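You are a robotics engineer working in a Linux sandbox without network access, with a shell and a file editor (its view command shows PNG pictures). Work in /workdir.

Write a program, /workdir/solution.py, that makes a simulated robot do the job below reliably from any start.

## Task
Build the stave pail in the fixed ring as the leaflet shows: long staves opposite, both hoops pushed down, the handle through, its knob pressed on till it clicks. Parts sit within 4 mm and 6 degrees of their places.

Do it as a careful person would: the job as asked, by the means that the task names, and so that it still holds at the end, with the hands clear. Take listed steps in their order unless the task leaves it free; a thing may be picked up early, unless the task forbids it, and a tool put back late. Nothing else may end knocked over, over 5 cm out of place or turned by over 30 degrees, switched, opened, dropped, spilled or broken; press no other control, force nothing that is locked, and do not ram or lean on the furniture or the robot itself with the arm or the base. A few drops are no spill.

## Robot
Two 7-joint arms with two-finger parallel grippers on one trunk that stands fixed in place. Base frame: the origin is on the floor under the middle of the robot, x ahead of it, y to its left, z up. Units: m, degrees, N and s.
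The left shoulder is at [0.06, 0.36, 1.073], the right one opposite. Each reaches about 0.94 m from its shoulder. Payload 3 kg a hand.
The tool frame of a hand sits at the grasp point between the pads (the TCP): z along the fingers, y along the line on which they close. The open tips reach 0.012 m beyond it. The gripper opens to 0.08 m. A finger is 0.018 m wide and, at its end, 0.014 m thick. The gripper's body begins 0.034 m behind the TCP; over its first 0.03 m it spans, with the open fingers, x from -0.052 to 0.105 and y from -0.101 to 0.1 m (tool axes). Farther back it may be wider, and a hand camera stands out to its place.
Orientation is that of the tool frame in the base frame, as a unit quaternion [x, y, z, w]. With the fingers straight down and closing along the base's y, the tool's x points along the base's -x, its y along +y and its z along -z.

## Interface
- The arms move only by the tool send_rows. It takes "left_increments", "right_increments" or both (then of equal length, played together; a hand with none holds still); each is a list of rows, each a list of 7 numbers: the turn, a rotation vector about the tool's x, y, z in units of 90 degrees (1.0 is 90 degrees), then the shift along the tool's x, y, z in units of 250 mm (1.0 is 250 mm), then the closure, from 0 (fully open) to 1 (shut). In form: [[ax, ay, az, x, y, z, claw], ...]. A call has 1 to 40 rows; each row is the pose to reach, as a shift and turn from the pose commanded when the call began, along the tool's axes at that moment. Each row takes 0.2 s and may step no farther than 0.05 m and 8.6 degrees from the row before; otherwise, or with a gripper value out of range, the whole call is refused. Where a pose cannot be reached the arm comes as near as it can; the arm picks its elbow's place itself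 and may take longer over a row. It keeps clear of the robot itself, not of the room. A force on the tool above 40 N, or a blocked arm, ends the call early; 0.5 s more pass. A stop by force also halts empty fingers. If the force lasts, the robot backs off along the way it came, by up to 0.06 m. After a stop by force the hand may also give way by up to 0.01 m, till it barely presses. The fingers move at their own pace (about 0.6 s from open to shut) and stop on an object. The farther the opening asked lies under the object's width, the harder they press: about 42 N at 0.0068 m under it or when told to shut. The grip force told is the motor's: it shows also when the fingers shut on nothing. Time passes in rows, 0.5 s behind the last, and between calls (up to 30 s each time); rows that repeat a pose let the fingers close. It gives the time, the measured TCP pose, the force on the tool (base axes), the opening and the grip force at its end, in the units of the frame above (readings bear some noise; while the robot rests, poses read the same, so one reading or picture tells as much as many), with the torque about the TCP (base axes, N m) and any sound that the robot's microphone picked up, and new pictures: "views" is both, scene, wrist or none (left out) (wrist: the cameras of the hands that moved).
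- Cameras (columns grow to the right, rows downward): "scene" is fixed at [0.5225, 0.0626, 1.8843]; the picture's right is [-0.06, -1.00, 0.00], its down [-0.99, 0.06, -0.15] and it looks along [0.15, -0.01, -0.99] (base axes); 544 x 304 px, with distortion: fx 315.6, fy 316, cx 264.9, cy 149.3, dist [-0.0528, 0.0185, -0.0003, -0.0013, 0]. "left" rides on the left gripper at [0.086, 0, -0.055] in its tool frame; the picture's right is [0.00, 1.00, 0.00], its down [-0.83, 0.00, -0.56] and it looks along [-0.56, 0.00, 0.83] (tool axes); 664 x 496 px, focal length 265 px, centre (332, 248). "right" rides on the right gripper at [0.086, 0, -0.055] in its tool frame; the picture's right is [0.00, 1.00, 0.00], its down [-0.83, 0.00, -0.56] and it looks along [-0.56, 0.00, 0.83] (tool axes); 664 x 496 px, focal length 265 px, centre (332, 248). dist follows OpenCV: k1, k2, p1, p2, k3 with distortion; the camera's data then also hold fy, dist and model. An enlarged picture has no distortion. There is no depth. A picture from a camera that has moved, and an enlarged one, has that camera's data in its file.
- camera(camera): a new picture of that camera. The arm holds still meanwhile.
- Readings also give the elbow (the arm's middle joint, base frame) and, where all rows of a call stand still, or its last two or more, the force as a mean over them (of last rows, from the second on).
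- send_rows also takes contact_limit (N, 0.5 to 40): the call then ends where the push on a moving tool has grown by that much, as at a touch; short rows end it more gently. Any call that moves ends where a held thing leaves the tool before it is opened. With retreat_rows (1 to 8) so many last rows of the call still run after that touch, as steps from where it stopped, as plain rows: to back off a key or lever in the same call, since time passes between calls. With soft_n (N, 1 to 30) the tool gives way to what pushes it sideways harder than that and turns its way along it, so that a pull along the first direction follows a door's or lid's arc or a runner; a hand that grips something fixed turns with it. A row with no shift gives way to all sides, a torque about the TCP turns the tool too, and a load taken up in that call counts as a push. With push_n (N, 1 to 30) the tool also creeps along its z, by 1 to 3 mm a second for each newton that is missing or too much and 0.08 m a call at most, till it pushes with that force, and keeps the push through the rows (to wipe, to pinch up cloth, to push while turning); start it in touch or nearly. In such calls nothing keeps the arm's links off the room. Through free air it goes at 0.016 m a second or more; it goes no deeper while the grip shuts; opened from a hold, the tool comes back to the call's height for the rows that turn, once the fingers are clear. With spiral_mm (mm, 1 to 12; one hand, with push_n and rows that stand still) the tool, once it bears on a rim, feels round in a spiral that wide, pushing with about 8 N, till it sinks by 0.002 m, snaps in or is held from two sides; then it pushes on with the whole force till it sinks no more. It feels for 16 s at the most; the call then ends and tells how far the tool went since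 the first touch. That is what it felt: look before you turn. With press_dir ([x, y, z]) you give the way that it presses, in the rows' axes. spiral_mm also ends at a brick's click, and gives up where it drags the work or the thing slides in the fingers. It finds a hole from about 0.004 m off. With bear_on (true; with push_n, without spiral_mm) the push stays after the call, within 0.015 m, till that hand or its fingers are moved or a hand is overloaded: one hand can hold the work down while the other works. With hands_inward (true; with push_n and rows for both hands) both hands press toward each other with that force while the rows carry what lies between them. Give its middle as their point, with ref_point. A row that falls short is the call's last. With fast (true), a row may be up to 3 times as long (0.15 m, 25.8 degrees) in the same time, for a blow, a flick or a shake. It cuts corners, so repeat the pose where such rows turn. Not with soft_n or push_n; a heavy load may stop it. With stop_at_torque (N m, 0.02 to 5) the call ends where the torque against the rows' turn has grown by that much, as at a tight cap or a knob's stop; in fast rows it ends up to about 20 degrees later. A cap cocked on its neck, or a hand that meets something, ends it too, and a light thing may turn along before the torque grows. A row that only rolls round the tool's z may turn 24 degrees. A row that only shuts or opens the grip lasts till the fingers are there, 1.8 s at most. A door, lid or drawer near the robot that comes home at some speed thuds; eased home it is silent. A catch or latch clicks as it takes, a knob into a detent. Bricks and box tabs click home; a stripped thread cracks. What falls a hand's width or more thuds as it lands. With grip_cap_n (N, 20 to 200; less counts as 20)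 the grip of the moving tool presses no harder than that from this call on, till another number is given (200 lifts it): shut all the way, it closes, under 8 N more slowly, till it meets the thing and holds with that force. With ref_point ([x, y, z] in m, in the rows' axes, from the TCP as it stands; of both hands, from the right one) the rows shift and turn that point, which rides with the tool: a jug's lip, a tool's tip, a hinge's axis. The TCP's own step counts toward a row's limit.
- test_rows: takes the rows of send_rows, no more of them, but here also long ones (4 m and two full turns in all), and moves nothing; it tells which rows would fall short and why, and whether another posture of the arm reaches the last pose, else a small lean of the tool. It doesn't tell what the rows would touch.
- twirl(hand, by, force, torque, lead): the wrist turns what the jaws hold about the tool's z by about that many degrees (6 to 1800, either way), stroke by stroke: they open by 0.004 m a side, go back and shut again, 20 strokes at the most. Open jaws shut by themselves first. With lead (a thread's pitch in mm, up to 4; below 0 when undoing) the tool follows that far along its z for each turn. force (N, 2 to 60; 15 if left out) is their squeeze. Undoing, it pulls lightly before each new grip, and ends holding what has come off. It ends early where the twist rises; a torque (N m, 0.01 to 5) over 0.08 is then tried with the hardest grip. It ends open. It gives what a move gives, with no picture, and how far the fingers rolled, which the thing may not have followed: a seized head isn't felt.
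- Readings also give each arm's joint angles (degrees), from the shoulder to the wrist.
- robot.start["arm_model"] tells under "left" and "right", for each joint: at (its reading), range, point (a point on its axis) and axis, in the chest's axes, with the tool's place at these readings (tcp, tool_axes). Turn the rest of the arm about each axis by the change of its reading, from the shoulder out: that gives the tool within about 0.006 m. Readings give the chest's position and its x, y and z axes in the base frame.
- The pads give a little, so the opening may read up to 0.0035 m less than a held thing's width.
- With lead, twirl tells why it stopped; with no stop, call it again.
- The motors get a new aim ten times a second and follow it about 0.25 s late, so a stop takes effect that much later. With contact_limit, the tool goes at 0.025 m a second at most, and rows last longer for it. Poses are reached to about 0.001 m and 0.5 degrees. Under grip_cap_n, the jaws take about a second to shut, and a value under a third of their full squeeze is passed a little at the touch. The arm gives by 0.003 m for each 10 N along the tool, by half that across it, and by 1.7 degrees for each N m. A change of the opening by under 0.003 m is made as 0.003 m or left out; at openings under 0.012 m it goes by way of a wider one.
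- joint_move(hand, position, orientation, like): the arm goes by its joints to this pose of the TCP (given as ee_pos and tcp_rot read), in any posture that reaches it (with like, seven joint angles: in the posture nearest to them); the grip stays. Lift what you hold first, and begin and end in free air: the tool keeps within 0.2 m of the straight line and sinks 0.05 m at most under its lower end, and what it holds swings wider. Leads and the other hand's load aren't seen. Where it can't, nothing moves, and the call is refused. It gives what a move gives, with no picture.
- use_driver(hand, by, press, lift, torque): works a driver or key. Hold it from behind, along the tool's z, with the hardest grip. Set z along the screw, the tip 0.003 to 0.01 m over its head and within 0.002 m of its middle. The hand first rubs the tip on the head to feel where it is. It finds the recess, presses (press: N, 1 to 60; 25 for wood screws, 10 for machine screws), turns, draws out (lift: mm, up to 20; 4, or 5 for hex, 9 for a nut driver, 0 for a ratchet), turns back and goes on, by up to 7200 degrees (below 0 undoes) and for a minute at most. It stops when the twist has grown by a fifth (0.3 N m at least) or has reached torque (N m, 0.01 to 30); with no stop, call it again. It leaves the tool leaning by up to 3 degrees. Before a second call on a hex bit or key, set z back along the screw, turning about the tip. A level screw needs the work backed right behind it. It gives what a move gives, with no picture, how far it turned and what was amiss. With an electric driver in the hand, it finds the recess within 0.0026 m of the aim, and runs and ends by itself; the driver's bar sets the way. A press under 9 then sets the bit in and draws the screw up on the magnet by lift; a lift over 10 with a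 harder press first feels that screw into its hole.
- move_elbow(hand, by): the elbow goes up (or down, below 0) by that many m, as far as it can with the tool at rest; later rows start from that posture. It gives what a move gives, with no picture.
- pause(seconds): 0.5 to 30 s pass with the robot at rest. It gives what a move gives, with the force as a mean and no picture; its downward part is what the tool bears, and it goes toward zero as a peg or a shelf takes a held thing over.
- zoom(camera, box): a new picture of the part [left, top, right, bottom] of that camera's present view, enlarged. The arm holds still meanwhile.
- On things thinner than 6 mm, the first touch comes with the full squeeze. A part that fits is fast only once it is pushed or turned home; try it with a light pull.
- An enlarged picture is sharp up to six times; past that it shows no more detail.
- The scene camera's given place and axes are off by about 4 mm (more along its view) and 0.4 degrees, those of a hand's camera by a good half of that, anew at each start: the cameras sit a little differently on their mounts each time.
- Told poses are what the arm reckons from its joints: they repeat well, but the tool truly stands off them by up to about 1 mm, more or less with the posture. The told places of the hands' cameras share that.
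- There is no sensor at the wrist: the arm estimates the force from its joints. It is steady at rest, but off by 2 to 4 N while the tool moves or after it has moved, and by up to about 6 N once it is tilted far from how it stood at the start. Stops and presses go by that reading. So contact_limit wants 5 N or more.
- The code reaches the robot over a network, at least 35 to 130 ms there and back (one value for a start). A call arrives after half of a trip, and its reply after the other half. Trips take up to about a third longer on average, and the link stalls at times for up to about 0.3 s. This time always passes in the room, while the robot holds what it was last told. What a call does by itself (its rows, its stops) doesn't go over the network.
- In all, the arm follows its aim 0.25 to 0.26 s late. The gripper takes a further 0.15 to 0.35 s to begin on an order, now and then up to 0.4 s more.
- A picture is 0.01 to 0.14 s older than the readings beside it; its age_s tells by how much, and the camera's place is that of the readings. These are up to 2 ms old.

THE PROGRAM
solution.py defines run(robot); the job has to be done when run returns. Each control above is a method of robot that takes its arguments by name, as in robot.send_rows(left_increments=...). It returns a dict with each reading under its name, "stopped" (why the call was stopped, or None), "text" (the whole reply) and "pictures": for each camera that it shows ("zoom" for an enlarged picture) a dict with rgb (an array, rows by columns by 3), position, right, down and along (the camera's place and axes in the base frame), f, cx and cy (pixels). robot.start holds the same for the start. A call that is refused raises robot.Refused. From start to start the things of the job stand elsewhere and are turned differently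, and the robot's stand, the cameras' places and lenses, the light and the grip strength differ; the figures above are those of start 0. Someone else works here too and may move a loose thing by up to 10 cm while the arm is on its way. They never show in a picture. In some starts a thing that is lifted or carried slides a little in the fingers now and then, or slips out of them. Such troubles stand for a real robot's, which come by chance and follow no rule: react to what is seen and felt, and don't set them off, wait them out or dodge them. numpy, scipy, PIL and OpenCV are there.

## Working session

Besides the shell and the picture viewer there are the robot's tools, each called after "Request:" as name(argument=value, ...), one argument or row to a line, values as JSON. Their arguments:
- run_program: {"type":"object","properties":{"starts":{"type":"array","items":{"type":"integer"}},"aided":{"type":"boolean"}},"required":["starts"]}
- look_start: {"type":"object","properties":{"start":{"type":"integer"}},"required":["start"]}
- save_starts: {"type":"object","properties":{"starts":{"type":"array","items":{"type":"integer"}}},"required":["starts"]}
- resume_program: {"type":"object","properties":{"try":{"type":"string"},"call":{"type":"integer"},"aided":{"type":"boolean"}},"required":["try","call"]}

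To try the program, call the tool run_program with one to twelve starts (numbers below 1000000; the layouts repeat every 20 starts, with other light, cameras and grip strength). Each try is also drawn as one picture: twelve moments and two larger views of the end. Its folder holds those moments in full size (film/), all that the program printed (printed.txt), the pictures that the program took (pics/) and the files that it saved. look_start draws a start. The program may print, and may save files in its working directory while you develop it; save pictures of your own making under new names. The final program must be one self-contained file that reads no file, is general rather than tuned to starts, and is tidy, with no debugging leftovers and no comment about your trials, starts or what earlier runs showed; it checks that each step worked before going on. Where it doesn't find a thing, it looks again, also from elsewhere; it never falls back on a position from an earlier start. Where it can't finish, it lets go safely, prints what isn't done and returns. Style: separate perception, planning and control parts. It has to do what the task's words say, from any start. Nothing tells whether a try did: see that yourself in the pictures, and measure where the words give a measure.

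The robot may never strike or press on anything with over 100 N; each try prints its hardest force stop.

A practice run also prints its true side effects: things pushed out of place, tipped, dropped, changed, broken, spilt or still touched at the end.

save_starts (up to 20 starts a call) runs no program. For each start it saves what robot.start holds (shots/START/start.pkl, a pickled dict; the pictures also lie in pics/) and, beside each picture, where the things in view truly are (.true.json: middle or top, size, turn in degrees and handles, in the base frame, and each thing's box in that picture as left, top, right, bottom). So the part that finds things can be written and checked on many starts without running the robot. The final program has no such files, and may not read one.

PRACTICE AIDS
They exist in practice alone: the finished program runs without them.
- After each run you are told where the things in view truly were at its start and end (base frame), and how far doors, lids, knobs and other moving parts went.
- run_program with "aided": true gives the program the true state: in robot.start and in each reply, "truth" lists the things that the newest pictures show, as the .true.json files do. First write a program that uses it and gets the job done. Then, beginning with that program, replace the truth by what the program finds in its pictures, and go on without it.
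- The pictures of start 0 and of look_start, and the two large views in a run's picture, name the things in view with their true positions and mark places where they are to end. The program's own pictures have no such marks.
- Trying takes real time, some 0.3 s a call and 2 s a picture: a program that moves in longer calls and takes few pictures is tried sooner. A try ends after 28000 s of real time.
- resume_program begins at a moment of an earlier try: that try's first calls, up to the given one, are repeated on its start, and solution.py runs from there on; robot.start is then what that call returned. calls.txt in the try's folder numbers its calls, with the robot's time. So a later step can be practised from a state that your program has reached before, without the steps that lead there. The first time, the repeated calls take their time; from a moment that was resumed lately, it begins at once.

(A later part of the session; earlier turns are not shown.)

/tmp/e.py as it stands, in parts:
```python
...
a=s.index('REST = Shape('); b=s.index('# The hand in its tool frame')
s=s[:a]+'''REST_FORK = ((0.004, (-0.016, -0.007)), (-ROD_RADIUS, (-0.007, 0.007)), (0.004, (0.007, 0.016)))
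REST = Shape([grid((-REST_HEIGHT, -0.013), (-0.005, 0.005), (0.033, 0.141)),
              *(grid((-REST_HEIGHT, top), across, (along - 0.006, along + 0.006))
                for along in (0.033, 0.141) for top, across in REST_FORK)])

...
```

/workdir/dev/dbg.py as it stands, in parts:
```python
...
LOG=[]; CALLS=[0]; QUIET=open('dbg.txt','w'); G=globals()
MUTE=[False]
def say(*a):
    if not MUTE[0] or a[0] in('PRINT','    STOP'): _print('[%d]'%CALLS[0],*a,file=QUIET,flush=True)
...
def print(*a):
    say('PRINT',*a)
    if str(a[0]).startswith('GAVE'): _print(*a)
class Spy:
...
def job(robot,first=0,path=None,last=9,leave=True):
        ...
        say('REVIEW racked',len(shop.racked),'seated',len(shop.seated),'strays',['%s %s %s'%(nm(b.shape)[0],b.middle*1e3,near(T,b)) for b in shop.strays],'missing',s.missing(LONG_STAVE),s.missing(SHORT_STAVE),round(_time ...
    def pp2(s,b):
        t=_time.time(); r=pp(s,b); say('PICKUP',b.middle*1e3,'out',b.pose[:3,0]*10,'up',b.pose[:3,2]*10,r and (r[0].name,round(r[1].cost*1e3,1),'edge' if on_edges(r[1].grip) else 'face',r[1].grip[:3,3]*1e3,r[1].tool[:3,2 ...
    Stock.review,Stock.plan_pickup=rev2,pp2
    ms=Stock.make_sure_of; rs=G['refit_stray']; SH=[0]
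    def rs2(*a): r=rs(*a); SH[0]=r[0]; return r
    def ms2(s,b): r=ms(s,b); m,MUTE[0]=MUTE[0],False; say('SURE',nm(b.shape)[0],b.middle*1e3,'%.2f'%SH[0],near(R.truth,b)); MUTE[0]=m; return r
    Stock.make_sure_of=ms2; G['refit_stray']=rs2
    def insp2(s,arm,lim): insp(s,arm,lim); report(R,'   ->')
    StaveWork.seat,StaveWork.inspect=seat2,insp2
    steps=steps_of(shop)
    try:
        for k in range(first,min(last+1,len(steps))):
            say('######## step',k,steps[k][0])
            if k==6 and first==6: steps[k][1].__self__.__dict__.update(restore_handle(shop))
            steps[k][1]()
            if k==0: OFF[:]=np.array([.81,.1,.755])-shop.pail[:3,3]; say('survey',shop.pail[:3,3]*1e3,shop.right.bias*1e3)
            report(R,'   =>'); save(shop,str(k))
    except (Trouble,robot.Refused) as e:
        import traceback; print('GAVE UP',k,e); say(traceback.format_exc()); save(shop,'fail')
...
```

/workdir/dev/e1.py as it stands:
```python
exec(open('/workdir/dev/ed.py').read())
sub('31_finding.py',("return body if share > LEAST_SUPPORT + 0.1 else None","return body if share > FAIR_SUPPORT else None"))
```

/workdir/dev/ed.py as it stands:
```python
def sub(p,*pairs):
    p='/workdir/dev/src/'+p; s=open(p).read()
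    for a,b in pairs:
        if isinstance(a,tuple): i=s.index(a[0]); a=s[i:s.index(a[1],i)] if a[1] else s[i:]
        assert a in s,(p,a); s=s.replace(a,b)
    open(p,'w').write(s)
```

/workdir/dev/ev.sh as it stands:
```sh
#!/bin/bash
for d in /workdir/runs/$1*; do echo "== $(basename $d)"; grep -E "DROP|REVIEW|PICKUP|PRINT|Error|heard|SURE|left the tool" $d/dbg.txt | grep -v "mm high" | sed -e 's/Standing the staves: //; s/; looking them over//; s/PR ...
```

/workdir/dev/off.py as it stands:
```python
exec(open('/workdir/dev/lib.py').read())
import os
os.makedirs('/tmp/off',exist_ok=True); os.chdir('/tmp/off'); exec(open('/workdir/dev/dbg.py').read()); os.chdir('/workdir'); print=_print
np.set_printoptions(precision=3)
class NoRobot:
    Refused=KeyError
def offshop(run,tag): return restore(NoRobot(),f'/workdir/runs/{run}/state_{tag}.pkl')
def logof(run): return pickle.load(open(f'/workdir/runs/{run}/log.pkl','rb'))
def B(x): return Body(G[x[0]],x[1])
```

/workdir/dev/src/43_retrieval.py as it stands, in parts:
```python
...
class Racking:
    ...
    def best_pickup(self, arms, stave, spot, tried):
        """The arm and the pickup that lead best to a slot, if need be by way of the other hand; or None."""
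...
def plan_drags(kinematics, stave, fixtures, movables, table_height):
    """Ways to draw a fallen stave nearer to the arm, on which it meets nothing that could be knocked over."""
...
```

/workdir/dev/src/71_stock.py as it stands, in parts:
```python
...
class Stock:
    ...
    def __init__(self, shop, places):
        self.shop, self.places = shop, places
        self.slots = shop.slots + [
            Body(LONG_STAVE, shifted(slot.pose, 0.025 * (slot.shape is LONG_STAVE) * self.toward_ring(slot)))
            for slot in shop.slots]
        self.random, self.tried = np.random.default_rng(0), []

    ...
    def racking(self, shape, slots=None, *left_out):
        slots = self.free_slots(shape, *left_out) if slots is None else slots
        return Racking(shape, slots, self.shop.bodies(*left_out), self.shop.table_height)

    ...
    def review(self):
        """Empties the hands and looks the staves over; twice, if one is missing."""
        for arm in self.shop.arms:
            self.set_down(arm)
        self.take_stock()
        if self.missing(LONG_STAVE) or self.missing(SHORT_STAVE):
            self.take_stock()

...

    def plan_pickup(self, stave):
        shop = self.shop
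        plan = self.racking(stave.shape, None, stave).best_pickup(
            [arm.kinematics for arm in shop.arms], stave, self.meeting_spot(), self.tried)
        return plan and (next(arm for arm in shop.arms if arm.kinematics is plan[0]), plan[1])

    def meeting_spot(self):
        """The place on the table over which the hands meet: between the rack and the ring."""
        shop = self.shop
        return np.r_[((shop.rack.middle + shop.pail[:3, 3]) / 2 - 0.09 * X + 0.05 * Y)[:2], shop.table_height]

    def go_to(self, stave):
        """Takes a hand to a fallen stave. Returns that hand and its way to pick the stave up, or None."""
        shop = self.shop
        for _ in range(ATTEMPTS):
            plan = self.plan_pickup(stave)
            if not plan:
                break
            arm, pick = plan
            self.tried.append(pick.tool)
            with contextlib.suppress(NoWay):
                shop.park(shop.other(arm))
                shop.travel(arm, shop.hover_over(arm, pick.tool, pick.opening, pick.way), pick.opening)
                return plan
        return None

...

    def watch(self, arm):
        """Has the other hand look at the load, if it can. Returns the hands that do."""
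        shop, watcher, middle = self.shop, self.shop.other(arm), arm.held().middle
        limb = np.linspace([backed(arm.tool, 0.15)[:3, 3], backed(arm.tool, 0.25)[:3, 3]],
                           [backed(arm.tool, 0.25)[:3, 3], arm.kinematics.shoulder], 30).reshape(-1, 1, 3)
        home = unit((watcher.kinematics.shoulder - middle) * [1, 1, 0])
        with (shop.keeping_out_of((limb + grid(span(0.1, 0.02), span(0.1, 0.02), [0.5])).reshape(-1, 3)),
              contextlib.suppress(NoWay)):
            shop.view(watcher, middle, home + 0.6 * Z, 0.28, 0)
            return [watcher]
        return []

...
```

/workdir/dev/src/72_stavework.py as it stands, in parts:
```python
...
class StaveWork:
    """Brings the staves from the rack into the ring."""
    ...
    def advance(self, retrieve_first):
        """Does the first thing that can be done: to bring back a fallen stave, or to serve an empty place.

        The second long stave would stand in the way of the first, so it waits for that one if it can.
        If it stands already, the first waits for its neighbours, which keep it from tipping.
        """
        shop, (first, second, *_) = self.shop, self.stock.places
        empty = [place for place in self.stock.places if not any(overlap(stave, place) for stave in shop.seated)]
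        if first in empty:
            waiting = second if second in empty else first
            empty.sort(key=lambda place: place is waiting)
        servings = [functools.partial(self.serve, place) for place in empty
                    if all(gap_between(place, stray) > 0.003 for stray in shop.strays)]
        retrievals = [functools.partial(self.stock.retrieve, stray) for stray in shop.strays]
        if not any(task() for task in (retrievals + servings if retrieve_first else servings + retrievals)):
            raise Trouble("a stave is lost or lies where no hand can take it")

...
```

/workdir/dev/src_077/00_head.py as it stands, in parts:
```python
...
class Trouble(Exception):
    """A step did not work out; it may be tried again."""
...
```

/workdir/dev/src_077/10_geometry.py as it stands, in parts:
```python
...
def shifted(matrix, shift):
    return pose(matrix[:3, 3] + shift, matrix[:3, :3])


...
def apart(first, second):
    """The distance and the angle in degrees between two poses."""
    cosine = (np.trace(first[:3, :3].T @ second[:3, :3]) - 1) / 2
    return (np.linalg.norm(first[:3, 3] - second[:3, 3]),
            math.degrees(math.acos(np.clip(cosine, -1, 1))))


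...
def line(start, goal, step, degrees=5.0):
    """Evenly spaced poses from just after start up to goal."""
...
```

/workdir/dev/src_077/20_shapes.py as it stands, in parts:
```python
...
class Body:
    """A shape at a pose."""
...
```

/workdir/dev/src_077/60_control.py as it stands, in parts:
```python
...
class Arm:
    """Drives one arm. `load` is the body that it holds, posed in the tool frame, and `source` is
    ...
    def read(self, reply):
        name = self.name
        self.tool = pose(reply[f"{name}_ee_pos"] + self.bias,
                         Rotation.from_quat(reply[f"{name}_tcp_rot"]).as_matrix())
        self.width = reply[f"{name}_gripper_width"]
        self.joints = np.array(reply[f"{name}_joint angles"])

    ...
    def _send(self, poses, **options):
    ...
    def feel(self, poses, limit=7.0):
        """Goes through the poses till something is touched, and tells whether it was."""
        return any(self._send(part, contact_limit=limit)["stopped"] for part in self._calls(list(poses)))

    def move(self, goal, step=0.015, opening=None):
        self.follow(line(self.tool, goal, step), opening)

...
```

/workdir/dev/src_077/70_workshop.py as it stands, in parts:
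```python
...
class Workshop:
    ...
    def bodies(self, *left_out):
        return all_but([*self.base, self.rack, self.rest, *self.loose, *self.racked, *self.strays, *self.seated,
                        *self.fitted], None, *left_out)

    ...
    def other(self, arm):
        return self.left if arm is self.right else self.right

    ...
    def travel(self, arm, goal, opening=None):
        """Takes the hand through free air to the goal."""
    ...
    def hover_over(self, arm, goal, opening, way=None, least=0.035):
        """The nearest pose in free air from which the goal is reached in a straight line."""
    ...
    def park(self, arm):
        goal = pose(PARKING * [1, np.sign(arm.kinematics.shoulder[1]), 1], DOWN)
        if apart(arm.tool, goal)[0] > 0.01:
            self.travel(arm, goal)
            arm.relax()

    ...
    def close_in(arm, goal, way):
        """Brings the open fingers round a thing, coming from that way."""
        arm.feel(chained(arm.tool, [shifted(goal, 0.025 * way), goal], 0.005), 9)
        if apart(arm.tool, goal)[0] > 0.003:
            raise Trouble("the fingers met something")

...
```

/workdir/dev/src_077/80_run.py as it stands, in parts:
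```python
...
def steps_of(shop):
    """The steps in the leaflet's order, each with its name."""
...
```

```bash
cd /workdir; python3 - <<'E'
exec(open('dev/ed.py').read())
sub('60_control.py',("    def move(self, goal, step=0.015",'''    def wipe(self, poses, force):
        """Goes through the poses while pressing downward with that force."""
        self._send(poses, push_n=force, press_dir=(-Z @ self.tool[:3, :3]).tolist())

    def move(self, goal, step=0.015'''))
sub('71_stock.py',(("    def plan_pickup(self, stave):","        return plan and"),'''    def plan_pickup(self, stave, shift=0 * Z):
        """The arm and the way to pick a stave up, if it lay so much farther; or None."""
        shop = self.shop
        plan = self.racking(stave.shape, None, stave).best_pickup(
            [arm.kinematics for arm in shop.arms], Body(stave.shape, shifted(stave.pose, shift)),
            self.meeting_spot(), self.tried)
'''),
('''        if not plan:
            return False
        print("A stave has fallen; picking it up")
''','''        if not plan:
            return self.draw_nearer(stave, on_chance=False)
        print("A stave has fallen; picking it up")
'''),
("    def watch(self, arm):",'''    def plan_drag(self, stave, on_chance):
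        """The arm and the drag that bring a stave to where it can be picked up, or on chance just nearer; or None."""
        def cost(option):
            _, drag = option
            return drag.cost + 0.03 * sum(apart(shifted(drag.tool, drag.shift), end)[0] < 0.02 for end in self.dragged)

        shop, weighed = self.shop, []
        fixtures = [shop.rack, *shop.base]
        drags = [(arm, drag) for arm in shop.arms for drag in plan_drags(
            arm.kinematics, stave, fixtures, shop.bodies(stave, *fixtures), shop.table_height)]
        for arm, drag in sorted(drags, key=cost):
            if len(weighed) < 5 and all(np.linalg.norm(drag.shift - shift) > 0.012 for shift in weighed):
                weighed.append(drag.shift)
                if on_chance or self.plan_pickup(stave, drag.shift):
                    return arm, drag
        return None

    def draw_nearer(self, stave, on_chance=True):
        """Drags a fallen stave along with the fingertips, if there is a way to; tells whether there was."""
        shop, plan = self.shop, self.plan_drag(stave, on_chance)
        if not plan:
            return False
        print("A stave lies out of the hands' reach; drawing it nearer")
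        arm, drag = plan
        self.dragged.append(shifted(drag.tool, drag.shift))
        start = shifted(drag.tool, 0.008 * Z)
        shop.park(shop.other(arm))
        shop.travel(arm, shop.hover_over(arm, start, 0.0, Z), 0.0)
        shop.close_in(arm, start, Z)
        arm.feel(line(arm.tool, shifted(drag.tool, -0.004 * Z), 0.0015))
        arm.wipe(line(arm.tool, shifted(arm.tool, drag.shift), 0.002), 8)
        arm.move(shifted(arm.tool, 0.03 * Z), 0.003)
        self.review()
        return True

    def watch(self, arm):'''),
("self.random, self.tried = np.random.default_rng(0), []","self.random, self.tried, self.dragged = np.random.default_rng(0), [], []"))
sub('72_stavework.py',('''        if not any(task() for task in (retrievals + servings if retrieve_first else servings + retrievals)):
''','''        chances = [functools.partial(self.stock.draw_nearer, stray) for stray in shop.strays]
        tasks = retrievals + servings if retrieve_first else servings + retrievals
        if not any(task() for task in tasks + chances):
'''))
s=open('dev/dbg.py').read()
s=s.replace("    def pp2(s,b):\n","    def pp2(s,b,*sh):\n        if sh: r=pp(s,b,*sh); say('PICKUP after',sh[0]*1e3,bool(r)); return r\n")
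s=s.replace("    steps=steps_of(shop)\n","""    wp=Arm.wipe
    def wp2(a,poses,f): t0=a.tool; say('PICKUP wipe from',t0[:3,3]*1e3,R.last[a.name+'_wrist_force']); wp(a,poses,f); say('PICKUP wiped',(a.tool[:3,3]-t0[:3,3])*1e3,R.last[a.name+'_wrist_force'],R.last['stopped'])
    Arm.wipe=wp2
    if DOUBT:
        adv=StaveWork.advance
        def adv2(s,**k):
            StaveWork.advance=adv; raise Trouble('test')
        StaveWork.advance=adv2
    steps=steps_of(shop)
""").replace("MUTE=[False]","MUTE=[False]; DOUBT=False")
open('dev/dbg.py','w').write(s)
E
python3 dev/lint.py; dev/r.sh 077_start99 p209 1 1; sed -n 205,211p runs/077_start99/calls.txt
```

```text
call 209
205 307.0 s send_rows
206 308.0 s send_rows
207 308.9 s send_rows
208 309.9 s send_rows
209 309.9 s zoom
210 321.1 s send_rows
211 322.1 s send_rows
```

Request:
resume_program(
  try="077_start99",
  call=208,
  aided=true,
)

```text
start 99: the program ran to its end; ended at 2387 s after 1184 calls; force stops 0; side effects: none; picture: runs/078_start99/film.png
truly, at the start (base frame, m): long stave middle [0.854, -0.263, 0.843], turned -180.0 degrees; short stave middle [0.785, -0.18, 0.81], turned -180.0 degrees; short stave middle [0.785, -0.097, 0.81], turned -180.0 degrees; short stave middle [0.717, -0.263, 0.81], turned -180.0 degrees; short stave middle [0.717, -0.18, 0.81], turned -180.0 degrees; long stave middle [0.854, -0.097, 0.843], turned -180.0 degrees; short stave middle [0.717, -0.097, 0.81], turned -180.0 degrees; short stave middle [0.649, -0.263, 0.81], turned -180.0 degrees; short stave middle [0.649, -0.18, 0.81], turned -180.0 degrees; short stave middle [0.649, -0.097, 0.81], turned -180.0 degrees; broad hoop middle [0.901, 0.374, 0.749], turned -97.0 degrees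; narrow hoop middle [0.693, 0.467, 0.746], turned -87.0 degrees; pail handle middle [0.644, 0.134, 0.758], turned 0.0 degrees; handle knob middle [0.696, -0.016, 0.75], turned -24.0 degrees; pail bottom middle [0.81, 0.1, 0.761], turned -90.0 degrees
truly, at the end (base frame, m): long stave middle [0.809, 0.028, 0.85], turned -90.0 degrees; short stave middle [0.74, 0.122, 0.817], turned 162.0 degrees; short stave middle [0.741, 0.077, 0.817], turned -162.0 degrees; short stave middle [0.767, 0.16, 0.817], turned 126.0 degrees; short stave middle [0.767, 0.04, 0.817], turned -126.0 degrees; long stave middle [0.81, 0.172, 0.85], turned 90.0 degrees; short stave middle [0.88, 0.122, 0.817], turned 18.0 degrees; short stave middle [0.854, 0.16, 0.817], turned 54.0 degrees; short stave middle [0.879, 0.077, 0.817], turned -19.0 degrees; short stave middle [0.852, 0.039, 0.817], turned -54.0 degrees; broad hoop middle [0.901, 0.374, 0.749], turned -97.0 degrees; narrow hoop middle [0.693, 0.467, 0.746], turned -87.0 degrees; pail handle middle [0.644, 0.134, 0.758], turned 0.0 degrees; handle knob middle [0.696, -0.016, 0.75], turned -24.0 degrees
```

```bash
cd /workdir; dev/ev.sh 078 190; grep -n "=== seat" runs/078_start99/dbg.txt | cut -c1-50 | tr '\n' ';'
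```

```text
== 078_start99
[209] PICKUP [861.8 40.4 777.5] out [-0.1 -0.5 10. ] up [-0.3 10. 0.5] None 3
[209] PICKUP after [-55.7 22.2 0. ] True
[209] A stave lies out of the hands' reach; drawing it nearer
[220] PICKUP wipe from [864.7 39.2 798.4] [-1.9, 2.3, 0.9]
[221] PICKUP wiped [-55. 21.4 -1.5] [0.2, 0.1, 7.2] None
[288] SURE L [806.6 61.7 776.7] 0.84 ~ [-0.7 0.2 0.4] tilt 89/88.5
[288] REVIEW racked 9 seated 0 missing 0 0 164
[288] PICKUP [806.6 61.7 776.7] out [ 0.1 -0.2 10. ] up [-2.4 9.7 0.3] None 6
[288] PICKUP after [-52.2 -29.5 0. ] True
[288] A stave lies out of the hands' reach; drawing it nearer
[300] PICKUP wipe from [804.6 84.2 793.6] [-2.2, -0.9, 3.6]
[301] PICKUP wiped [-49.2 -28.7 1.2] [4.2, 3.7, 8.6] None
[366] SURE L [754.4 31.7 777.9] 0.81 ~ [0.2 0.3 0.6] tilt 87/87.0
[366] REVIEW racked 9 seated 0 missing 0 0 160
[366] PICKUP [754.4 31.7 777.9] out [ 0.1 -0.5 10. ] up [-1.1 9.9 0.5] ('right', (3.5), 'edge', ([71.6, 0. , 48.8]), ([ 2.1, 0.2, -9.8]), 0.0756) 12
[473] REVIEW racked 10 seated 0 missing 0 0 82
[627] its tongue does not find the groove
[709] SURE L [785.4 64.1 846.9] 0.78 ~ [-0.9 -0.4 0.5] tilt 28/27.5
[709] REVIEW racked 8 seated 1 missing 0 0 159
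[718] PICKUP [785.4 64.1 846.9] out [-0. -9.2 4. ] up [-2.6 3.8 8.9] ('right', (0.9), 'edge', ([ 69. , 0. , 115.4]), ([ 1.9, 3.3, -9.2]), 0.072) 5
[727]  row 5 (right hand)
[792] SURE L [775. 114.2 776.7] 0.86 ~ [-0.3 -0.3 0.4] tilt 85/85.2
[792] REVIEW racked 8 seated 1 missing 0 0 178
[802] PICKUP [775. 114.2 776.7] out [ 0.6 -0.6 10. ] up [-5.4 8.4 0.8] ('left', (2.6), 'edge', ([ 70.4, 0. , 172.2]), ([ 2.9, -4.8, -8.3]), 0.072) 4
[864] its tongue does not find the groove
[973] SURE L [774.9 113.9 776.4] 0.86 ~ [-0.3 0.4 0. ] tilt 85/85.4
[973] REVIEW racked 8 seated 1 missing 0 0 163
[983] PICKUP [774.9 113.9 776.4] out [ 0.6 -0.6 10. ] up [-5.4 8.4 0.8] ('left', (2.8), 'edge', ([ 70.4, 0. , 172.2]), ([ 3.1, -4.7, -8.3]), 0.07233760865696473) 5
[1070] REVIEW racked 9 seated 1 missing 0 0 81
30:[473] === seat 90 left cost 5.0;36:[526] === seat -90 right cost 0.3;42:[577] === seat -54 left cost 30.4;126:[1070] === seat -90 right cost 0.1;132:[1119] === seat -54 left cost 24.6;139:[1152] === seat -18 left cost 7.0;147:[1181] === seat 18 left cost 10.6;159:[1239] === seat 54 left cost 34.5;167:[1271] === seat -126 right cost 0.5;173:[1304] === seat 126 right cost 1.5;179:[1335] === seat -162 right cost 0.6;185:[1362] === seat 162 right cost 0.5;
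```

```bash
cd /workdir; ls dev/src; wc -l dev/src/*; awk -F'[][]' '$2>=473 && $2<=640' runs/078_start99/dbg.txt | cut -c1-220 | head -120
```

```text
00_head.py
10_geometry.py
20_shapes.py
30_views.py
31_finding.py
32_strays.py
40_routes.py
41_staves.py
42_loose.py
43_retrieval.py
60_control.py
70_workshop.py
71_stock.py
72_stavework.py
73_hoopwork.py
74_handlework.py
80_run.py
    31 dev/src/00_head.py
   127 dev/src/10_geometry.py
   260 dev/src/20_shapes.py
   231 dev/src/30_views.py
   320 dev/src/31_finding.py
   121 dev/src/32_strays.py
   254 dev/src/40_routes.py
   183 dev/src/41_staves.py
   177 dev/src/42_loose.py
   253 dev/src/43_retrieval.py
   150 dev/src/60_control.py
   281 dev/src/70_workshop.py
   367 dev/src/71_stock.py
   251 dev/src/72_stavework.py
    87 dev/src/73_hoopwork.py
   208 dev/src/74_handlework.py
    30 dev/src/80_run.py
  3331 total
[473] REVIEW racked 10 seated 0 strays [] missing 0 0 82
[473] STATE r473
[473] === seat 90 left cost 5.0
[473] STATE s0
[483] racked lean 0.1 sway -0.0 foot [ 0.1 -0.5  0.9] sup 0.89 vs truth [-0.3  0.3  0.5] tilt 6/6.2
[491] held LON shift [-1.2 -0.2 -0.2] turn [ 0.1 -0.1  0.3] sup 0.83 vs truth [-0.7 -0.2  0.9] tilt 0/0.1
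[493] held LON shift [-0.  -0.1 -0. ] turn [ 0.1 -0.1  0.1] sup 0.84 vs truth [-0.7  0.   0.6] tilt 0/0.2
[526]    -> l90 r72 z0 t0
[526] === seat -90 right cost 0.3
[526] STATE s1
[536] racked lean 0.1 sway 0.1 foot [0.1 0.2 0.2] sup 0.82 vs truth [0.2 0.  0.1] tilt 0/0.1
[544] held LON shift [-0.7 -1.   1. ] turn [2.5 1.  2.7] sup 0.84 vs truth [-0.1  0.  -0.2] tilt 1/1.3
[546] held LON shift [-0.1  0.1 -0.6] turn [ 0.7 -0.1  0.7] sup 0.89 vs truth [ 0.4  0.4 -0.1] tilt 1/0.6
[577]    -> l-90 r72 z0 t0 | l90 r72 z0 t0
[577] === seat -54 left cost 30.4
[577] STATE s2
[587] racked lean 0.1 sway 0.0 foot [ 0.5 -0.4  0.1] sup 0.89 vs truth [-1.2 -0.   0.7] tilt 0/0.1
[595] held SHO shift [0.1 0.4 0.1] turn [ 0.2 -0.   1. ] sup 0.93 vs truth [-0.3  0.5 -0.1] tilt 10/9.8
[597] held NONE
[601]     STOP stopped in row 7 (left hand): the force on the tool changed by as much [-0.7, 3.3, -0.1] [0.5, 1.6, -3.6]
[601] PRINT The stave stands 23 mm high; trying again
[603] held NONE
[607]     STOP stopped in row 8 (left hand): the force on the tool changed by as much [-2.1, 3.6, 1.6] [-1.0, 0.9, -1.8]
[607] PRINT The stave stands 23 mm high; trying again
[609] held SHO shift [ 0.4 -0.  -0.1] turn [ 0.5 -0.5  0.5] sup 0.90 vs truth [ 0.1  0.4 -0.3] tilt 7/6.9
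[613]     STOP stopped in row 8 (left hand): the force on the tool changed by as much [0.4, 1.6, 2.4] [-0.7, 2.1, -1.6]
[613] PRINT The stave stands 22 mm high; trying again
[615] held NONE
[619]     STOP stopped in row 8 (left hand): the force on the tool changed by as much [-1.8, 2.1, 1.4] [0.3, 2.6, -1.7]
[619] PRINT The stave stands 23 mm high; trying again
[621] held SHO shift [-0.3 -0.2 -0.7] turn [ 0.3 -0.7  0. ] sup 0.93 vs truth [ 0.2  0.6 -0.2] tilt 7/7.0
[625]     STOP stopped in row 8 (left hand): the force on the tool changed by as much [0.9, 2.8, 4.6] [0.6, 1.7, -2.7]
[625] PRINT The stave stands 23 mm high; trying again
[627] PRINT Standing the staves: its tongue does not find the groove; looking them over
[632] held SHO shift [-0.2 -0.6  0. ] turn [-0.4 -1.4 -0.1] sup 0.83 vs truth [-0.5 -0.2  0.7] tilt 1/1.3
[634] held SHO shift [0.  0.1 0.4] turn [-0.1  0.   0.1] sup 0.83 vs truth [-1.  -0.5  0.1] tilt 0/0.4
```

```bash
cd /workdir; cat /tmp/a.py; cat /tmp/b.py; cat dev/b.sh dev/r.sh dev/ev.sh
```

```text
exec(open('/workdir/dev/off.py').read())
L=logof(sys.argv[1]); a,b=int(sys.argv[2]),int(sys.argv[3]); seen=set()
for e in L:
    for v in e['views']:
        if a<=v['call']<=b and v['call'] not in seen:
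            seen.add(v['call'])
            o=[]
            for t in v['truth']:
                c=(np.array(t['centre'])-[.81,.1,.755])*1e3
                if np.linalg.norm(c[:2])<110: o.append('%s(%.0f,%.0f,%.0f)y%.0f t%d'%(t['name'][0],*c,t['yaw'],t['tilt']))
            print(v['call'],v['arm'][0],' '.join(o))
exec(open('/workdir/dev/off.py').read())
L=logof(sys.argv[1]); calls=list(map(int,sys.argv[2:])); seen={}
for e in L:
    for v in e['views']:
        if v['call'] in calls: seen[v['call']]=cv2.imdecode(v['pic']['rgb'],1)
sheet([seen[c] for c in calls if c in seen],3,w=520)
#!/bin/bash
cd /workdir; cat dev/src/[0-8]*.py dev/dbg.py "$@" > solution.py; python3 -c "import solution" && python3 -m pyflakes solution.py 2>/dev/null | head
#!/bin/bash
# r.sh run state first [last]
cd /workdir; p=/workdir/runs/$1/state_$2.pkl
echo "def run(robot): job(robot,$3,'$p',${4:-9})" > dev/m2.py; dev/b.sh dev/m2.py
python3 -c "import pickle;print('call',pickle.load(open('$p','rb'))['call'])"
#!/bin/bash
for d in /workdir/runs/$1*; do echo "== $(basename $d)"; grep -E "DROP|REVIEW|PICKUP|PRINT|Error|heard|SURE|left the tool" $d/dbg.txt | grep -v "mm high" | sed -e 's/Standing the staves: //; s/; looking them over//; s/PRINT //; s/  */ /g; s/vs truth/~/g; s/np.float64//; s/array//g; s/STOP stopped in//; s/: the held thing.*//; s/strays \[.*\] missing/missing/' | grep -v -E "dropped|A stave has fallen|slipped out|heard" | cut -c1-${2:-150}; done
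```

```bash
cd /workdir; python3 /tmp/a.py 078_start99 440 700 | cut -c1-260; grep -n -E "PRINT|REVIEW|PICKUP|DRAG|=== " runs/078_start99/dbg.txt | cut -c1-200 | head -80
```

```text
462 r p(0,0,6)y-90 t0
468 r p(0,0,6)y-90 t0
473 r p(0,0,6)y-90 t0
483 l p(0,0,6)y-90 t0
491 l l(1,72,141)y90 t0 p(0,0,6)y-90 t0
493 l l(1,73,128)y90 t0 p(0,0,6)y-90 t0
513 r l(0,72,95)y90 t0 p(0,0,6)y-90 t0
514 l l(0,72,95)y90 t0 p(0,0,6)y-90 t0
526 l l(0,72,95)y90 t0 p(0,0,6)y-90 t0
536 r l(0,72,95)y90 t0 p(0,0,6)y-90 t0
544 r l(1,-74,140)y-95 t1 l(0,72,95)y90 t0 p(0,0,6)y-90 t0
546 r l(-1,-72,130)y-91 t1 l(0,72,95)y90 t0 p(0,0,6)y-90 t0
564 l l(0,-72,95)y-90 t0 l(0,72,95)y90 t0 p(0,0,6)y-90 t0
565 r l(0,-72,95)y-90 t0 l(0,72,95)y90 t0 p(0,0,6)y-90 t0
577 r l(0,-72,95)y-90 t0 l(0,72,95)y90 t0 p(0,0,6)y-90 t0
587 l l(0,-72,95)y-90 t0 l(0,72,95)y90 t0 p(0,0,6)y-90 t0
595 l l(0,-72,95)y-90 t0 l(0,72,95)y90 t0 s(31,-90,226)y-55 t10 p(0,0,6)y-90 t0
597 l l(0,-54,94)y-90 t12 l(0,72,95)y90 t0 s(46,-49,107)y-54 t6 p(0,0,6)y-90 t0
603 l l(-1,-56,94)y-90 t10 l(0,72,95)y90 t0 s(45,-52,106)y-54 t6 p(0,0,6)y-90 t0
609 l l(-1,-56,94)y-90 t11 l(0,72,95)y90 t0 s(47,-53,108)y-54 t7 p(0,0,6)y-90 t0
615 l l(-2,-56,94)y-90 t11 l(0,72,95)y90 t0 s(45,-49,107)y-54 t7 p(0,0,6)y-90 t0
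621 l l(-2,-56,94)y-90 t10 l(0,72,95)y90 t0 s(48,-52,107)y-54 t7 p(0,0,6)y-90 t0
632 l l(-24,-35,92)y-90 t28 l(0,72,95)y90 t0 p(0,1,6)y-90 t0
634 l l(-24,-35,92)y-90 t28 l(0,72,95)y90 t0 p(0,1,6)y-90 t0
677 r l(-24,-35,92)y-90 t28 l(0,72,95)y90 t0 p(0,1,6)y-90 t0
683 r l(-24,-35,92)y-90 t28 l(0,72,95)y90 t0 p(0,1,6)y-90 t0
689 r l(-24,-35,92)y-90 t28 l(0,72,95)y90 t0 p(0,1,6)y-90 t0
2:[209] PICKUP [861.8  40.4 777.5] out [-0.1 -0.5 10. ] up [-0.3 10.   0.5] None 3
4:[209] PICKUP after [-55.7  22.2   0. ] True
5:[209] PRINT A stave lies out of the hands' reach; drawing it nearer
7:[220] PICKUP wipe from [864.7  39.2 798.4] [-1.9, 2.3, 0.9]
8:[221] PICKUP wiped [-55.   21.4  -1.5] [0.2, 0.1, 7.2] None
10:[288] REVIEW racked 9 seated 0 strays ['L [806.6  61.7 776.7] vs truth [-0.7  0.2  0.4] tilt 89/88.5'] missing 0 0 164
12:[288] PICKUP [806.6  61.7 776.7] out [ 0.1 -0.2 10. ] up [-2.4  9.7  0.3] None 6
14:[288] PICKUP after [-52.2 -29.5   0. ] True
15:[288] PRINT A stave lies out of the hands' reach; drawing it nearer
16:[300] PICKUP wipe from [804.6  84.2 793.6] [-2.2, -0.9, 3.6]
17:[301] PICKUP wiped [-49.2 -28.7   1.2] [4.2, 3.7, 8.6] None
19:[366] REVIEW racked 9 seated 0 strays ['L [754.4  31.7 777.9] vs truth [0.2 0.3 0.6] tilt 87/87.0'] missing 0 0 160
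21:[366] PICKUP [754.4  31.7 777.9] out [ 0.1 -0.5 10. ] up [-1.1  9.9  0.5] ('right', np.float64(3.5), 'edge', array([71.6,  0. , 48.8]), array([ 2.1,  0.2, -9.8]), 0.0756) 12
23:[376] PRINT A stave has fallen; picking it up
28:[473] REVIEW racked 10 seated 0 strays [] missing 0 0 82
30:[473] === seat 90 left cost 5.0
36:[526] === seat -90 right cost 0.3
42:[577] === seat -54 left cost 30.4
48:[601] PRINT The stave stands 23 mm high; trying again
51:[607] PRINT The stave stands 23 mm high; trying again
54:[613] PRINT The stave stands 22 mm high; trying again
57:[619] PRINT The stave stands 23 mm high; trying again
60:[625] PRINT The stave stands 23 mm high; trying again
61:[627] PRINT Standing the staves: its tongue does not find the groove; looking them over
65:[709] REVIEW racked 8 seated 1 strays ['L [785.4  64.1 846.9] vs truth [-0.9 -0.4  0.5] tilt 28/27.5'] missing 0 0 159
68:[718] PICKUP [785.4  64.1 846.9] out [-0.  -9.2  4. ] up [-2.6  3.8  8.9] ('right', np.float64(0.9), 'edge', array([ 69. ,   0. , 115.4]), array([ 1.9,  3.3, -9.2]), 0.072) 5
70:[723] PRINT A stave has fallen; picking it up
72:[727] PRINT Standing the staves: it slipped out of the fingers; looking them over
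74:[792] REVIEW racked 8 seated 1 strays ['L [775.  114.2 776.7] vs truth [-0.3 -0.3  0.4] tilt 85/85.2'] missing 0 0 178
77:[802] PICKUP [775.  114.2 776.7] out [ 0.6 -0.6 10. ] up [-5.4  8.4  0.8] ('left', np.float64(2.6), 'edge', array([ 70.4,   0. , 172.2]), array([ 2.9, -4.8, -8.3]), 0.072) 4
79:[811] PRINT A stave has fallen; picking it up
84:[838] PRINT The stave stands 15 mm high; trying again
87:[844] PRINT The stave stands 17 mm high; trying again
90:[850] PRINT The stave stands 18 mm high; trying again
93:[856] PRINT The stave stands 18 mm high; trying again
96:[862] PRINT The stave stands 18 mm high; trying again
97:[864] PRINT Standing the staves: its tongue does not find the groove; looking them over
101:[875] PRINT The stave stands 18 mm high; trying again
104:[881] PRINT The stave stands 18 mm high; trying again
107:[887] PRINT The stave stands 18 mm high; trying again
110:[893] PRINT The stave stands 8 mm high; trying again
113:[899] PRINT The stave stands 7 mm high; trying again
115:[973] REVIEW racked 8 seated 1 strays ['L [774.9 113.9 776.4] vs truth [-0.3  0.4  0. ] tilt 85/85.4'] missing 0 0 163
118:[983] PICKUP [774.9 113.9 776.4] out [ 0.6 -0.6 10. ] up [-5.4  8.4  0.8] ('left', np.float64(2.8), 'edge', array([ 70.4,   0. , 172.2]), array([ 3.1, -4.7, -8.3]), 0.07233760865696473) 5
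120:[993] PRINT A stave has fallen; picking it up
124:[1070] REVIEW racked 9 seated 1 strays [] missing 0 0 81
126:[1070] === seat -90 right cost 0.1
132:[1119] === seat -54 left cost 24.6
139:[1152] === seat -18 left cost 7.0
147:[1181] === seat 18 left cost 10.6
159:[1239] === seat 54 left cost 34.5
167:[1271] === seat -126 right cost 0.5
173:[1304] === seat 126 right cost 1.5
179:[1335] === seat -162 right cost 0.6
185:[1362] === seat 162 right cost 0.5
```

```bash
cd /workdir; cat dev/src/72_stavework.py
```

```text
# ======================================================================================
# The job: the staves
# ======================================================================================

class StaveWork:
    """Brings the staves from the rack into the ring."""

    # The leaflet's order: the long ones, the far four, the near four.
    LONG_PLACES = (90, -90)
    SHORT_PLACES = (-54, -18, 18, 54, 234, 126, 198, 162)
    PATIENCE, HANDOVER_COST, WORST_COST = 11, 8.0, 300.0

    def __init__(self, shop):
        self.shop = shop
        self.stock = None

    def run(self):
        """Goes on after a mishap, unless too many rounds go by with no stave added. Smooth ones count less."""
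        shop = self.shop
        places = [(LONG_STAVE, degrees) for degrees in self.LONG_PLACES]
        places += [(SHORT_STAVE, degrees) for degrees in self.SHORT_PLACES]
        self.stock = Stock(shop, [Body(shape, shop.pail @ pose(axes=turn(Z, degrees))) for shape, degrees in places])
        rounds, most, in_doubt = 0, 0, False
        while in_doubt or len(shop.seated) < STAVE_COUNT:
            try:
                if in_doubt:
                    self.stock.review()
                    self.inspect(shop.right, 0.0035)
                if len(shop.seated) < STAVE_COUNT:
                    self.advance(retrieve_first=rounds < 4)
                in_doubt = False
            except Trouble as trouble:
                print(f"Standing the staves: {trouble}; looking them over")
                in_doubt = True
            rounds, most = (0, len(shop.seated)) if len(shop.seated) > most else (rounds + 0.3 + 0.7 * in_doubt, most)
            if rounds > self.PATIENCE:
                raise Trouble("no further stave gets into the ring")

    def advance(self, retrieve_first):
        """Does the first thing that can be done: to bring back a fallen stave, or to serve an empty place.

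        The second long stave would stand in the way of the first, so it waits for that one if it can.
        If it stands already, the first waits for its neighbours, which keep it from tipping.
        """
        shop, (first, second, *_) = self.shop, self.stock.places
        empty = [place for place in self.stock.places if not any(overlap(stave, place) for stave in shop.seated)]
        if first in empty:
            waiting = second if second in empty else first
            empty.sort(key=lambda place: place is waiting)
        servings = [functools.partial(self.serve, place) for place in empty
                    if all(gap_between(place, stray) > 0.003 for stray in shop.strays)]
        retrievals = [functools.partial(self.stock.retrieve, stray) for stray in shop.strays]
        chances = [functools.partial(self.stock.draw_nearer, stray) for stray in shop.strays]
        tasks = retrievals + servings if retrieve_first else servings + retrievals
        if not any(task() for task in tasks + chances):
            raise Trouble("a stave is lost or lies where no hand can take it")

    def plan(self, arm, stave, source, place, around):
        shop = self.shop
        if stave.shape is LONG_STAVE:
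            plan = plan_long_seating(arm.kinematics, source, place, cloud_of(shop.bodies(stave)))
        else:
            plan = plan_short_seating(arm.kinematics, source, place, around)
        way_out = [shifted(source, rise * Z) @ plan.grip for rise in (0, 0.03)]
        if arm.kinematics.gaps(way_out, opening_for(plan.grip), cloud_of(shop.strays)).min(initial=1.0) < 0.004:
            plan.cost = math.inf
        return plan

    def serve(self, place):
        """Seats a stave at the place, if there is a way to; tells whether there was.

        The left arm reaches little of the rack, so the right one may first have to move a stave nearer.
        """
        shop, stock = self.shop, self.stock
        staves, around = stock.foremost(place.shape), Surroundings(shop.seated + shop.strays, place.pose)
        if not staves:
            return False
        plan, arm, stave = min(((self.plan(arm, stave, stave.pose, place.pose, around), arm, stave)
                                for arm in shop.arms for stave in staves), key=lambda option: option[0].cost)
        if plan.cost > self.HANDOVER_COST:
            nearest = min(staves, key=lambda stave: np.linalg.norm(stave.middle[:2]))
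            cost, grip, slot = self.plan_hand_over(nearest, place.pose, around)
            if cost < min(plan.cost, self.WORST_COST):
                stock.pick(shop.right, nearest, grip)
                stock.put_in_rack(shop.right, [slot])
                stock.look_at(shop.right, shop.racked[-1])
                return True
        if plan.cost < self.WORST_COST:
            self.seat(arm, stave, place.pose, plan, around)
        return plan.cost < self.WORST_COST

    def plan_hand_over(self, stave, place, around):
        """The cost, the right hand's grip and the slot for that. A long stave will tip against the rail there."""
        shop, options = self.shop, [(math.inf, None, None)]
        slots = sorted(self.stock.free_slots(stave.shape, stave),
                       key=lambda slot: np.linalg.norm(slot[:3, 3] - shop.left.kinematics.shoulder))
        for slot in slots if stave.shape is LONG_STAVE else slots[:1]:
            if stave.shape is LONG_STAVE:
                move = plan_long_seating(shop.right.kinematics, stave.pose, slot, cloud_of(shop.bodies(stave)))
                onward = self.plan(shop.left, stave, leaning(slot, RAIL_LEAN), place, around)
            else:
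                move, onward = Seating(0.0, face_grip(1, depth=0.016)), self.plan(shop.left, stave, slot, place, around)
            options.append((self.HANDOVER_COST + move.cost + onward.cost, move.grip, slot))
        return min(options, key=lambda option: option[0])

    def seat(self, arm, stave, place, plan, around):
        shop = self.shop
        self.clear_groove(place)
        self.stock.pick(arm, stave, plan.grip)
        lower_stave(shop, arm, lambda: plan_descent(shop.router(arm), arm.load, place, plan, around))
        self.let_go(arm, place, around)
        shop.seated.append(Body(stave.shape, place))
        self.inspect(arm, 0.0035)

    def clear_groove(self, place):
        """Drags the loose bottom back with the fingertips if it has shifted over the place."""
        shop = self.shop
        for _ in range(3):
            shift = shop.base[1].pose[:3, 3] - shop.pail[:3, 3]
            if dot(shift, place[:3, 0]) < 0.0013:
                return
            obstacles = cloud_of(shop.bodies(shop.base[1]))
            plans = {arm: plan_bottom_touch(arm.kinematics, place, obstacles) for arm in shop.arms}
            arm = min(plans, key=lambda arm: plans[arm].cost)
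            if plans[arm].pose is None:
                return
            print("The bottom has shifted; dragging it back")
            start = shifted(plans[arm].pose, 0.005 * Z)
            shop.park(shop.other(arm))
            shop.travel(arm, shop.hover_over(arm, start, 0.0), 0.0)
            shop.close_in(arm, start, -start[:3, 2])
            arm.feel(line(arm.tool, shifted(start, -0.008 * Z), 0.0015))
            pressed = shifted(arm.tool, -0.0015 * Z)
            dragged = shifted(pressed, -shift - 0.001 * unit(shift))
            arm.follow(chained(arm.tool, [pressed, dragged], 0.0005))
            arm.move(shifted(dragged, 0.006 * Z), 0.002)
            self.inspect(arm, 0.0035)

    # ---------------------------------------------------------------- letting go

    def let_go(self, arm, place, seated):
        stave = arm.held()
        if stave.shape is LONG_STAVE:
            self.let_go_guarded(arm, place)
        elif stance(stave, place)[0] > -1.5:
            arm.grip(LET_GO_OPENING)
        else:
            upright, = plan_nudge(arm.kinematics, stave, place, arm.tool[:3, :3], seated, [1]).pose
            arm.grip(LET_GO_OPENING)
            arm.follow(line(arm.tool, upright, 0.003, 2) + [upright], NUDGE_OPENING)
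        arm.load = None
        arm.move(backed(arm.tool, 0.025), 0.008)

    def let_go_guarded(self, arm, place):
        """A long stave barely stands by itself; the other hand's fingertips keep it from tipping inward."""
        shop, guard = self.shop, self.shop.other(arm)
        obstacles = [outward(arm.tool, hand_cloud(LOOSE_EDGE_OPENING)), cloud_of(shop.bodies())]
        plan = plan_guard(guard.kinematics, arm.held(), place, np.concatenate(obstacles))
        with contextlib.nullcontext() if plan.pose is None else self.propped(guard, place, *plan.pose, [arm]):
            ease_open(arm)
        arm.grip(EDGE_OPENING)

    @contextlib.contextmanager
    def propped(self, guard, place, aloof, touch, watchers=()):
        """Holds the fingertips just inside a long stave; then tips it outward and lets it come to rest slowly.

        If it follows the fingertips back, it is raised again.
        """
        out = unit(touch[:3, 3] - aloof[:3, 3])
        hover = self.shop.hover_over(guard, aloof, 0.0)
        self.shop.travel(guard, hover, 0.0)
        guard.move(aloof, 0.01)
        guard.settle(aloof)
        guard.move(shifted(touch, -0.002 * out), 0.003)
        yield
        stave = Body(LONG_STAVE, place)
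        others = [body for body in self.shop.bodies() if not overlap(stave, body)]
        for push in GUARD_PUSHES:
            guard.move(shifted(touch, push * out), 0.001)
            guard.move(shifted(touch, -0.006 * out), 0.0004)
            seen = refind_seated([hand.look(stave.cloud) for hand in (guard, *watchers)], stave, place, others)
            if seen and stance(seen, place)[0] > -1.0:
                break
        guard.follow(chained(guard.tool, [aloof, hover], 0.008))

    # ---------------------------------------------------------------- standing straight

    def inspect(self, arm, limit):
        """Sets upright the seated staves whose lean takes their middle farther than the limit from its place."""
        shop = self.shop
        for _ in range(ATTEMPTS):
            self.measure(arm, limit)
            errors = {stave: abs(math.radians(stance(stave, shop.place_of(stave))[0])) * stave.shape.middle[2]
                      for stave in shop.seated}
            if max(errors.values(), default=0) < limit:
                return
            stave = max(errors, key=errors.get)
            print("A stave leans; setting it upright")
            tipped = stave.shape is LONG_STAVE and stance(stave, shop.place_of(stave))[0] < 0
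            arm = self.prop(stave) if tipped and not shop.fitted else self.straighten(stave)
        raise Trouble("a stave does not stay upright")

    def measure(self, arm, limit):
        """Sees how the seated staves stand; from several sides, if one seems farther off than the limit."""
        shop, views, seen = self.shop, [], [None]
        shop.park(shop.other(arm))
        places = [shop.place_of(stave) for stave in shop.seated]
        around = cloud_of(shop.base + shop.seated)
        for view in shop.views_of(arm, outward(shop.pail, 0.09 * Z), 0.27, ((0.3, 0), (0.5, 0.5), (0.5, -0.5)), around):
            views.append(view)
            seen = [refind_seated(views, stave, place, shop.bodies(stave)) for stave, place in zip(shop.seated, places)]
            if all(body and np.linalg.norm(inward(place, body.middle) - body.shape.middle) < limit
                   for body, place in zip(seen, places)):
                break
        poses = [body and in_groove(body, place) for body, place in zip(seen, places)]
        if any(matrix is None for matrix in poses):
            raise Trouble("a stave does not stand in the groove")
        for stave, matrix in zip(shop.seated, poses):
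            stave.pose = matrix
        shop.base[1].pose = refind_bottom(views, shop.pail, shop.seated + shop.fitted)

    def prop(self, stave):
        """Raises a long stave that has tipped inward. Returns the arm that did it."""
        shop, place = self.shop, self.shop.place_of(stave)
        obstacles = cloud_of(shop.bodies(stave))
        plans = {arm: plan_guard(arm.kinematics, stave, place, obstacles) for arm in shop.arms}
        arm = min(plans, key=lambda arm: plans[arm].cost)
        if plans[arm].pose is None:
            return self.straighten(stave)
        shop.park(shop.other(arm))
        with self.propped(arm, place, *plans[arm].pose):
            stave.pose = place
        return arm

    def straighten(self, stave):
        """Sets a stave upright with the fingers astride its top. Returns the arm that did it."""
        shop, place = self.shop, self.shop.place_of(stave)
        seated = Surroundings(all_but(shop.seated + shop.fitted, stave), place)
        grips = [place @ face_grip(side, slant) for side in (-1, 1) for slant in (-25, -10, 10, 25)]
        plans = {arm: cheapest(plan_nudge(arm.kinematics, stave, place, grip[:3, :3], seated, np.linspace(0, 1, 4))
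                               for grip in grips) for arm in shop.arms}
        arm = min(plans, key=lambda arm: plans[arm].cost)
        astride, *_, upright = plans[arm].pose
        shop.park(shop.other(arm))
        shop.travel(arm, shop.hover_over(arm, astride, NUDGE_OPENING), NUDGE_OPENING)
        shop.close_in(arm, astride, -astride[:3, 2])
        arm.follow(line(arm.tool, upright, 0.003) + [upright])
        arm.move(backed(arm.tool, 0.025), 0.008)
        return arm
```

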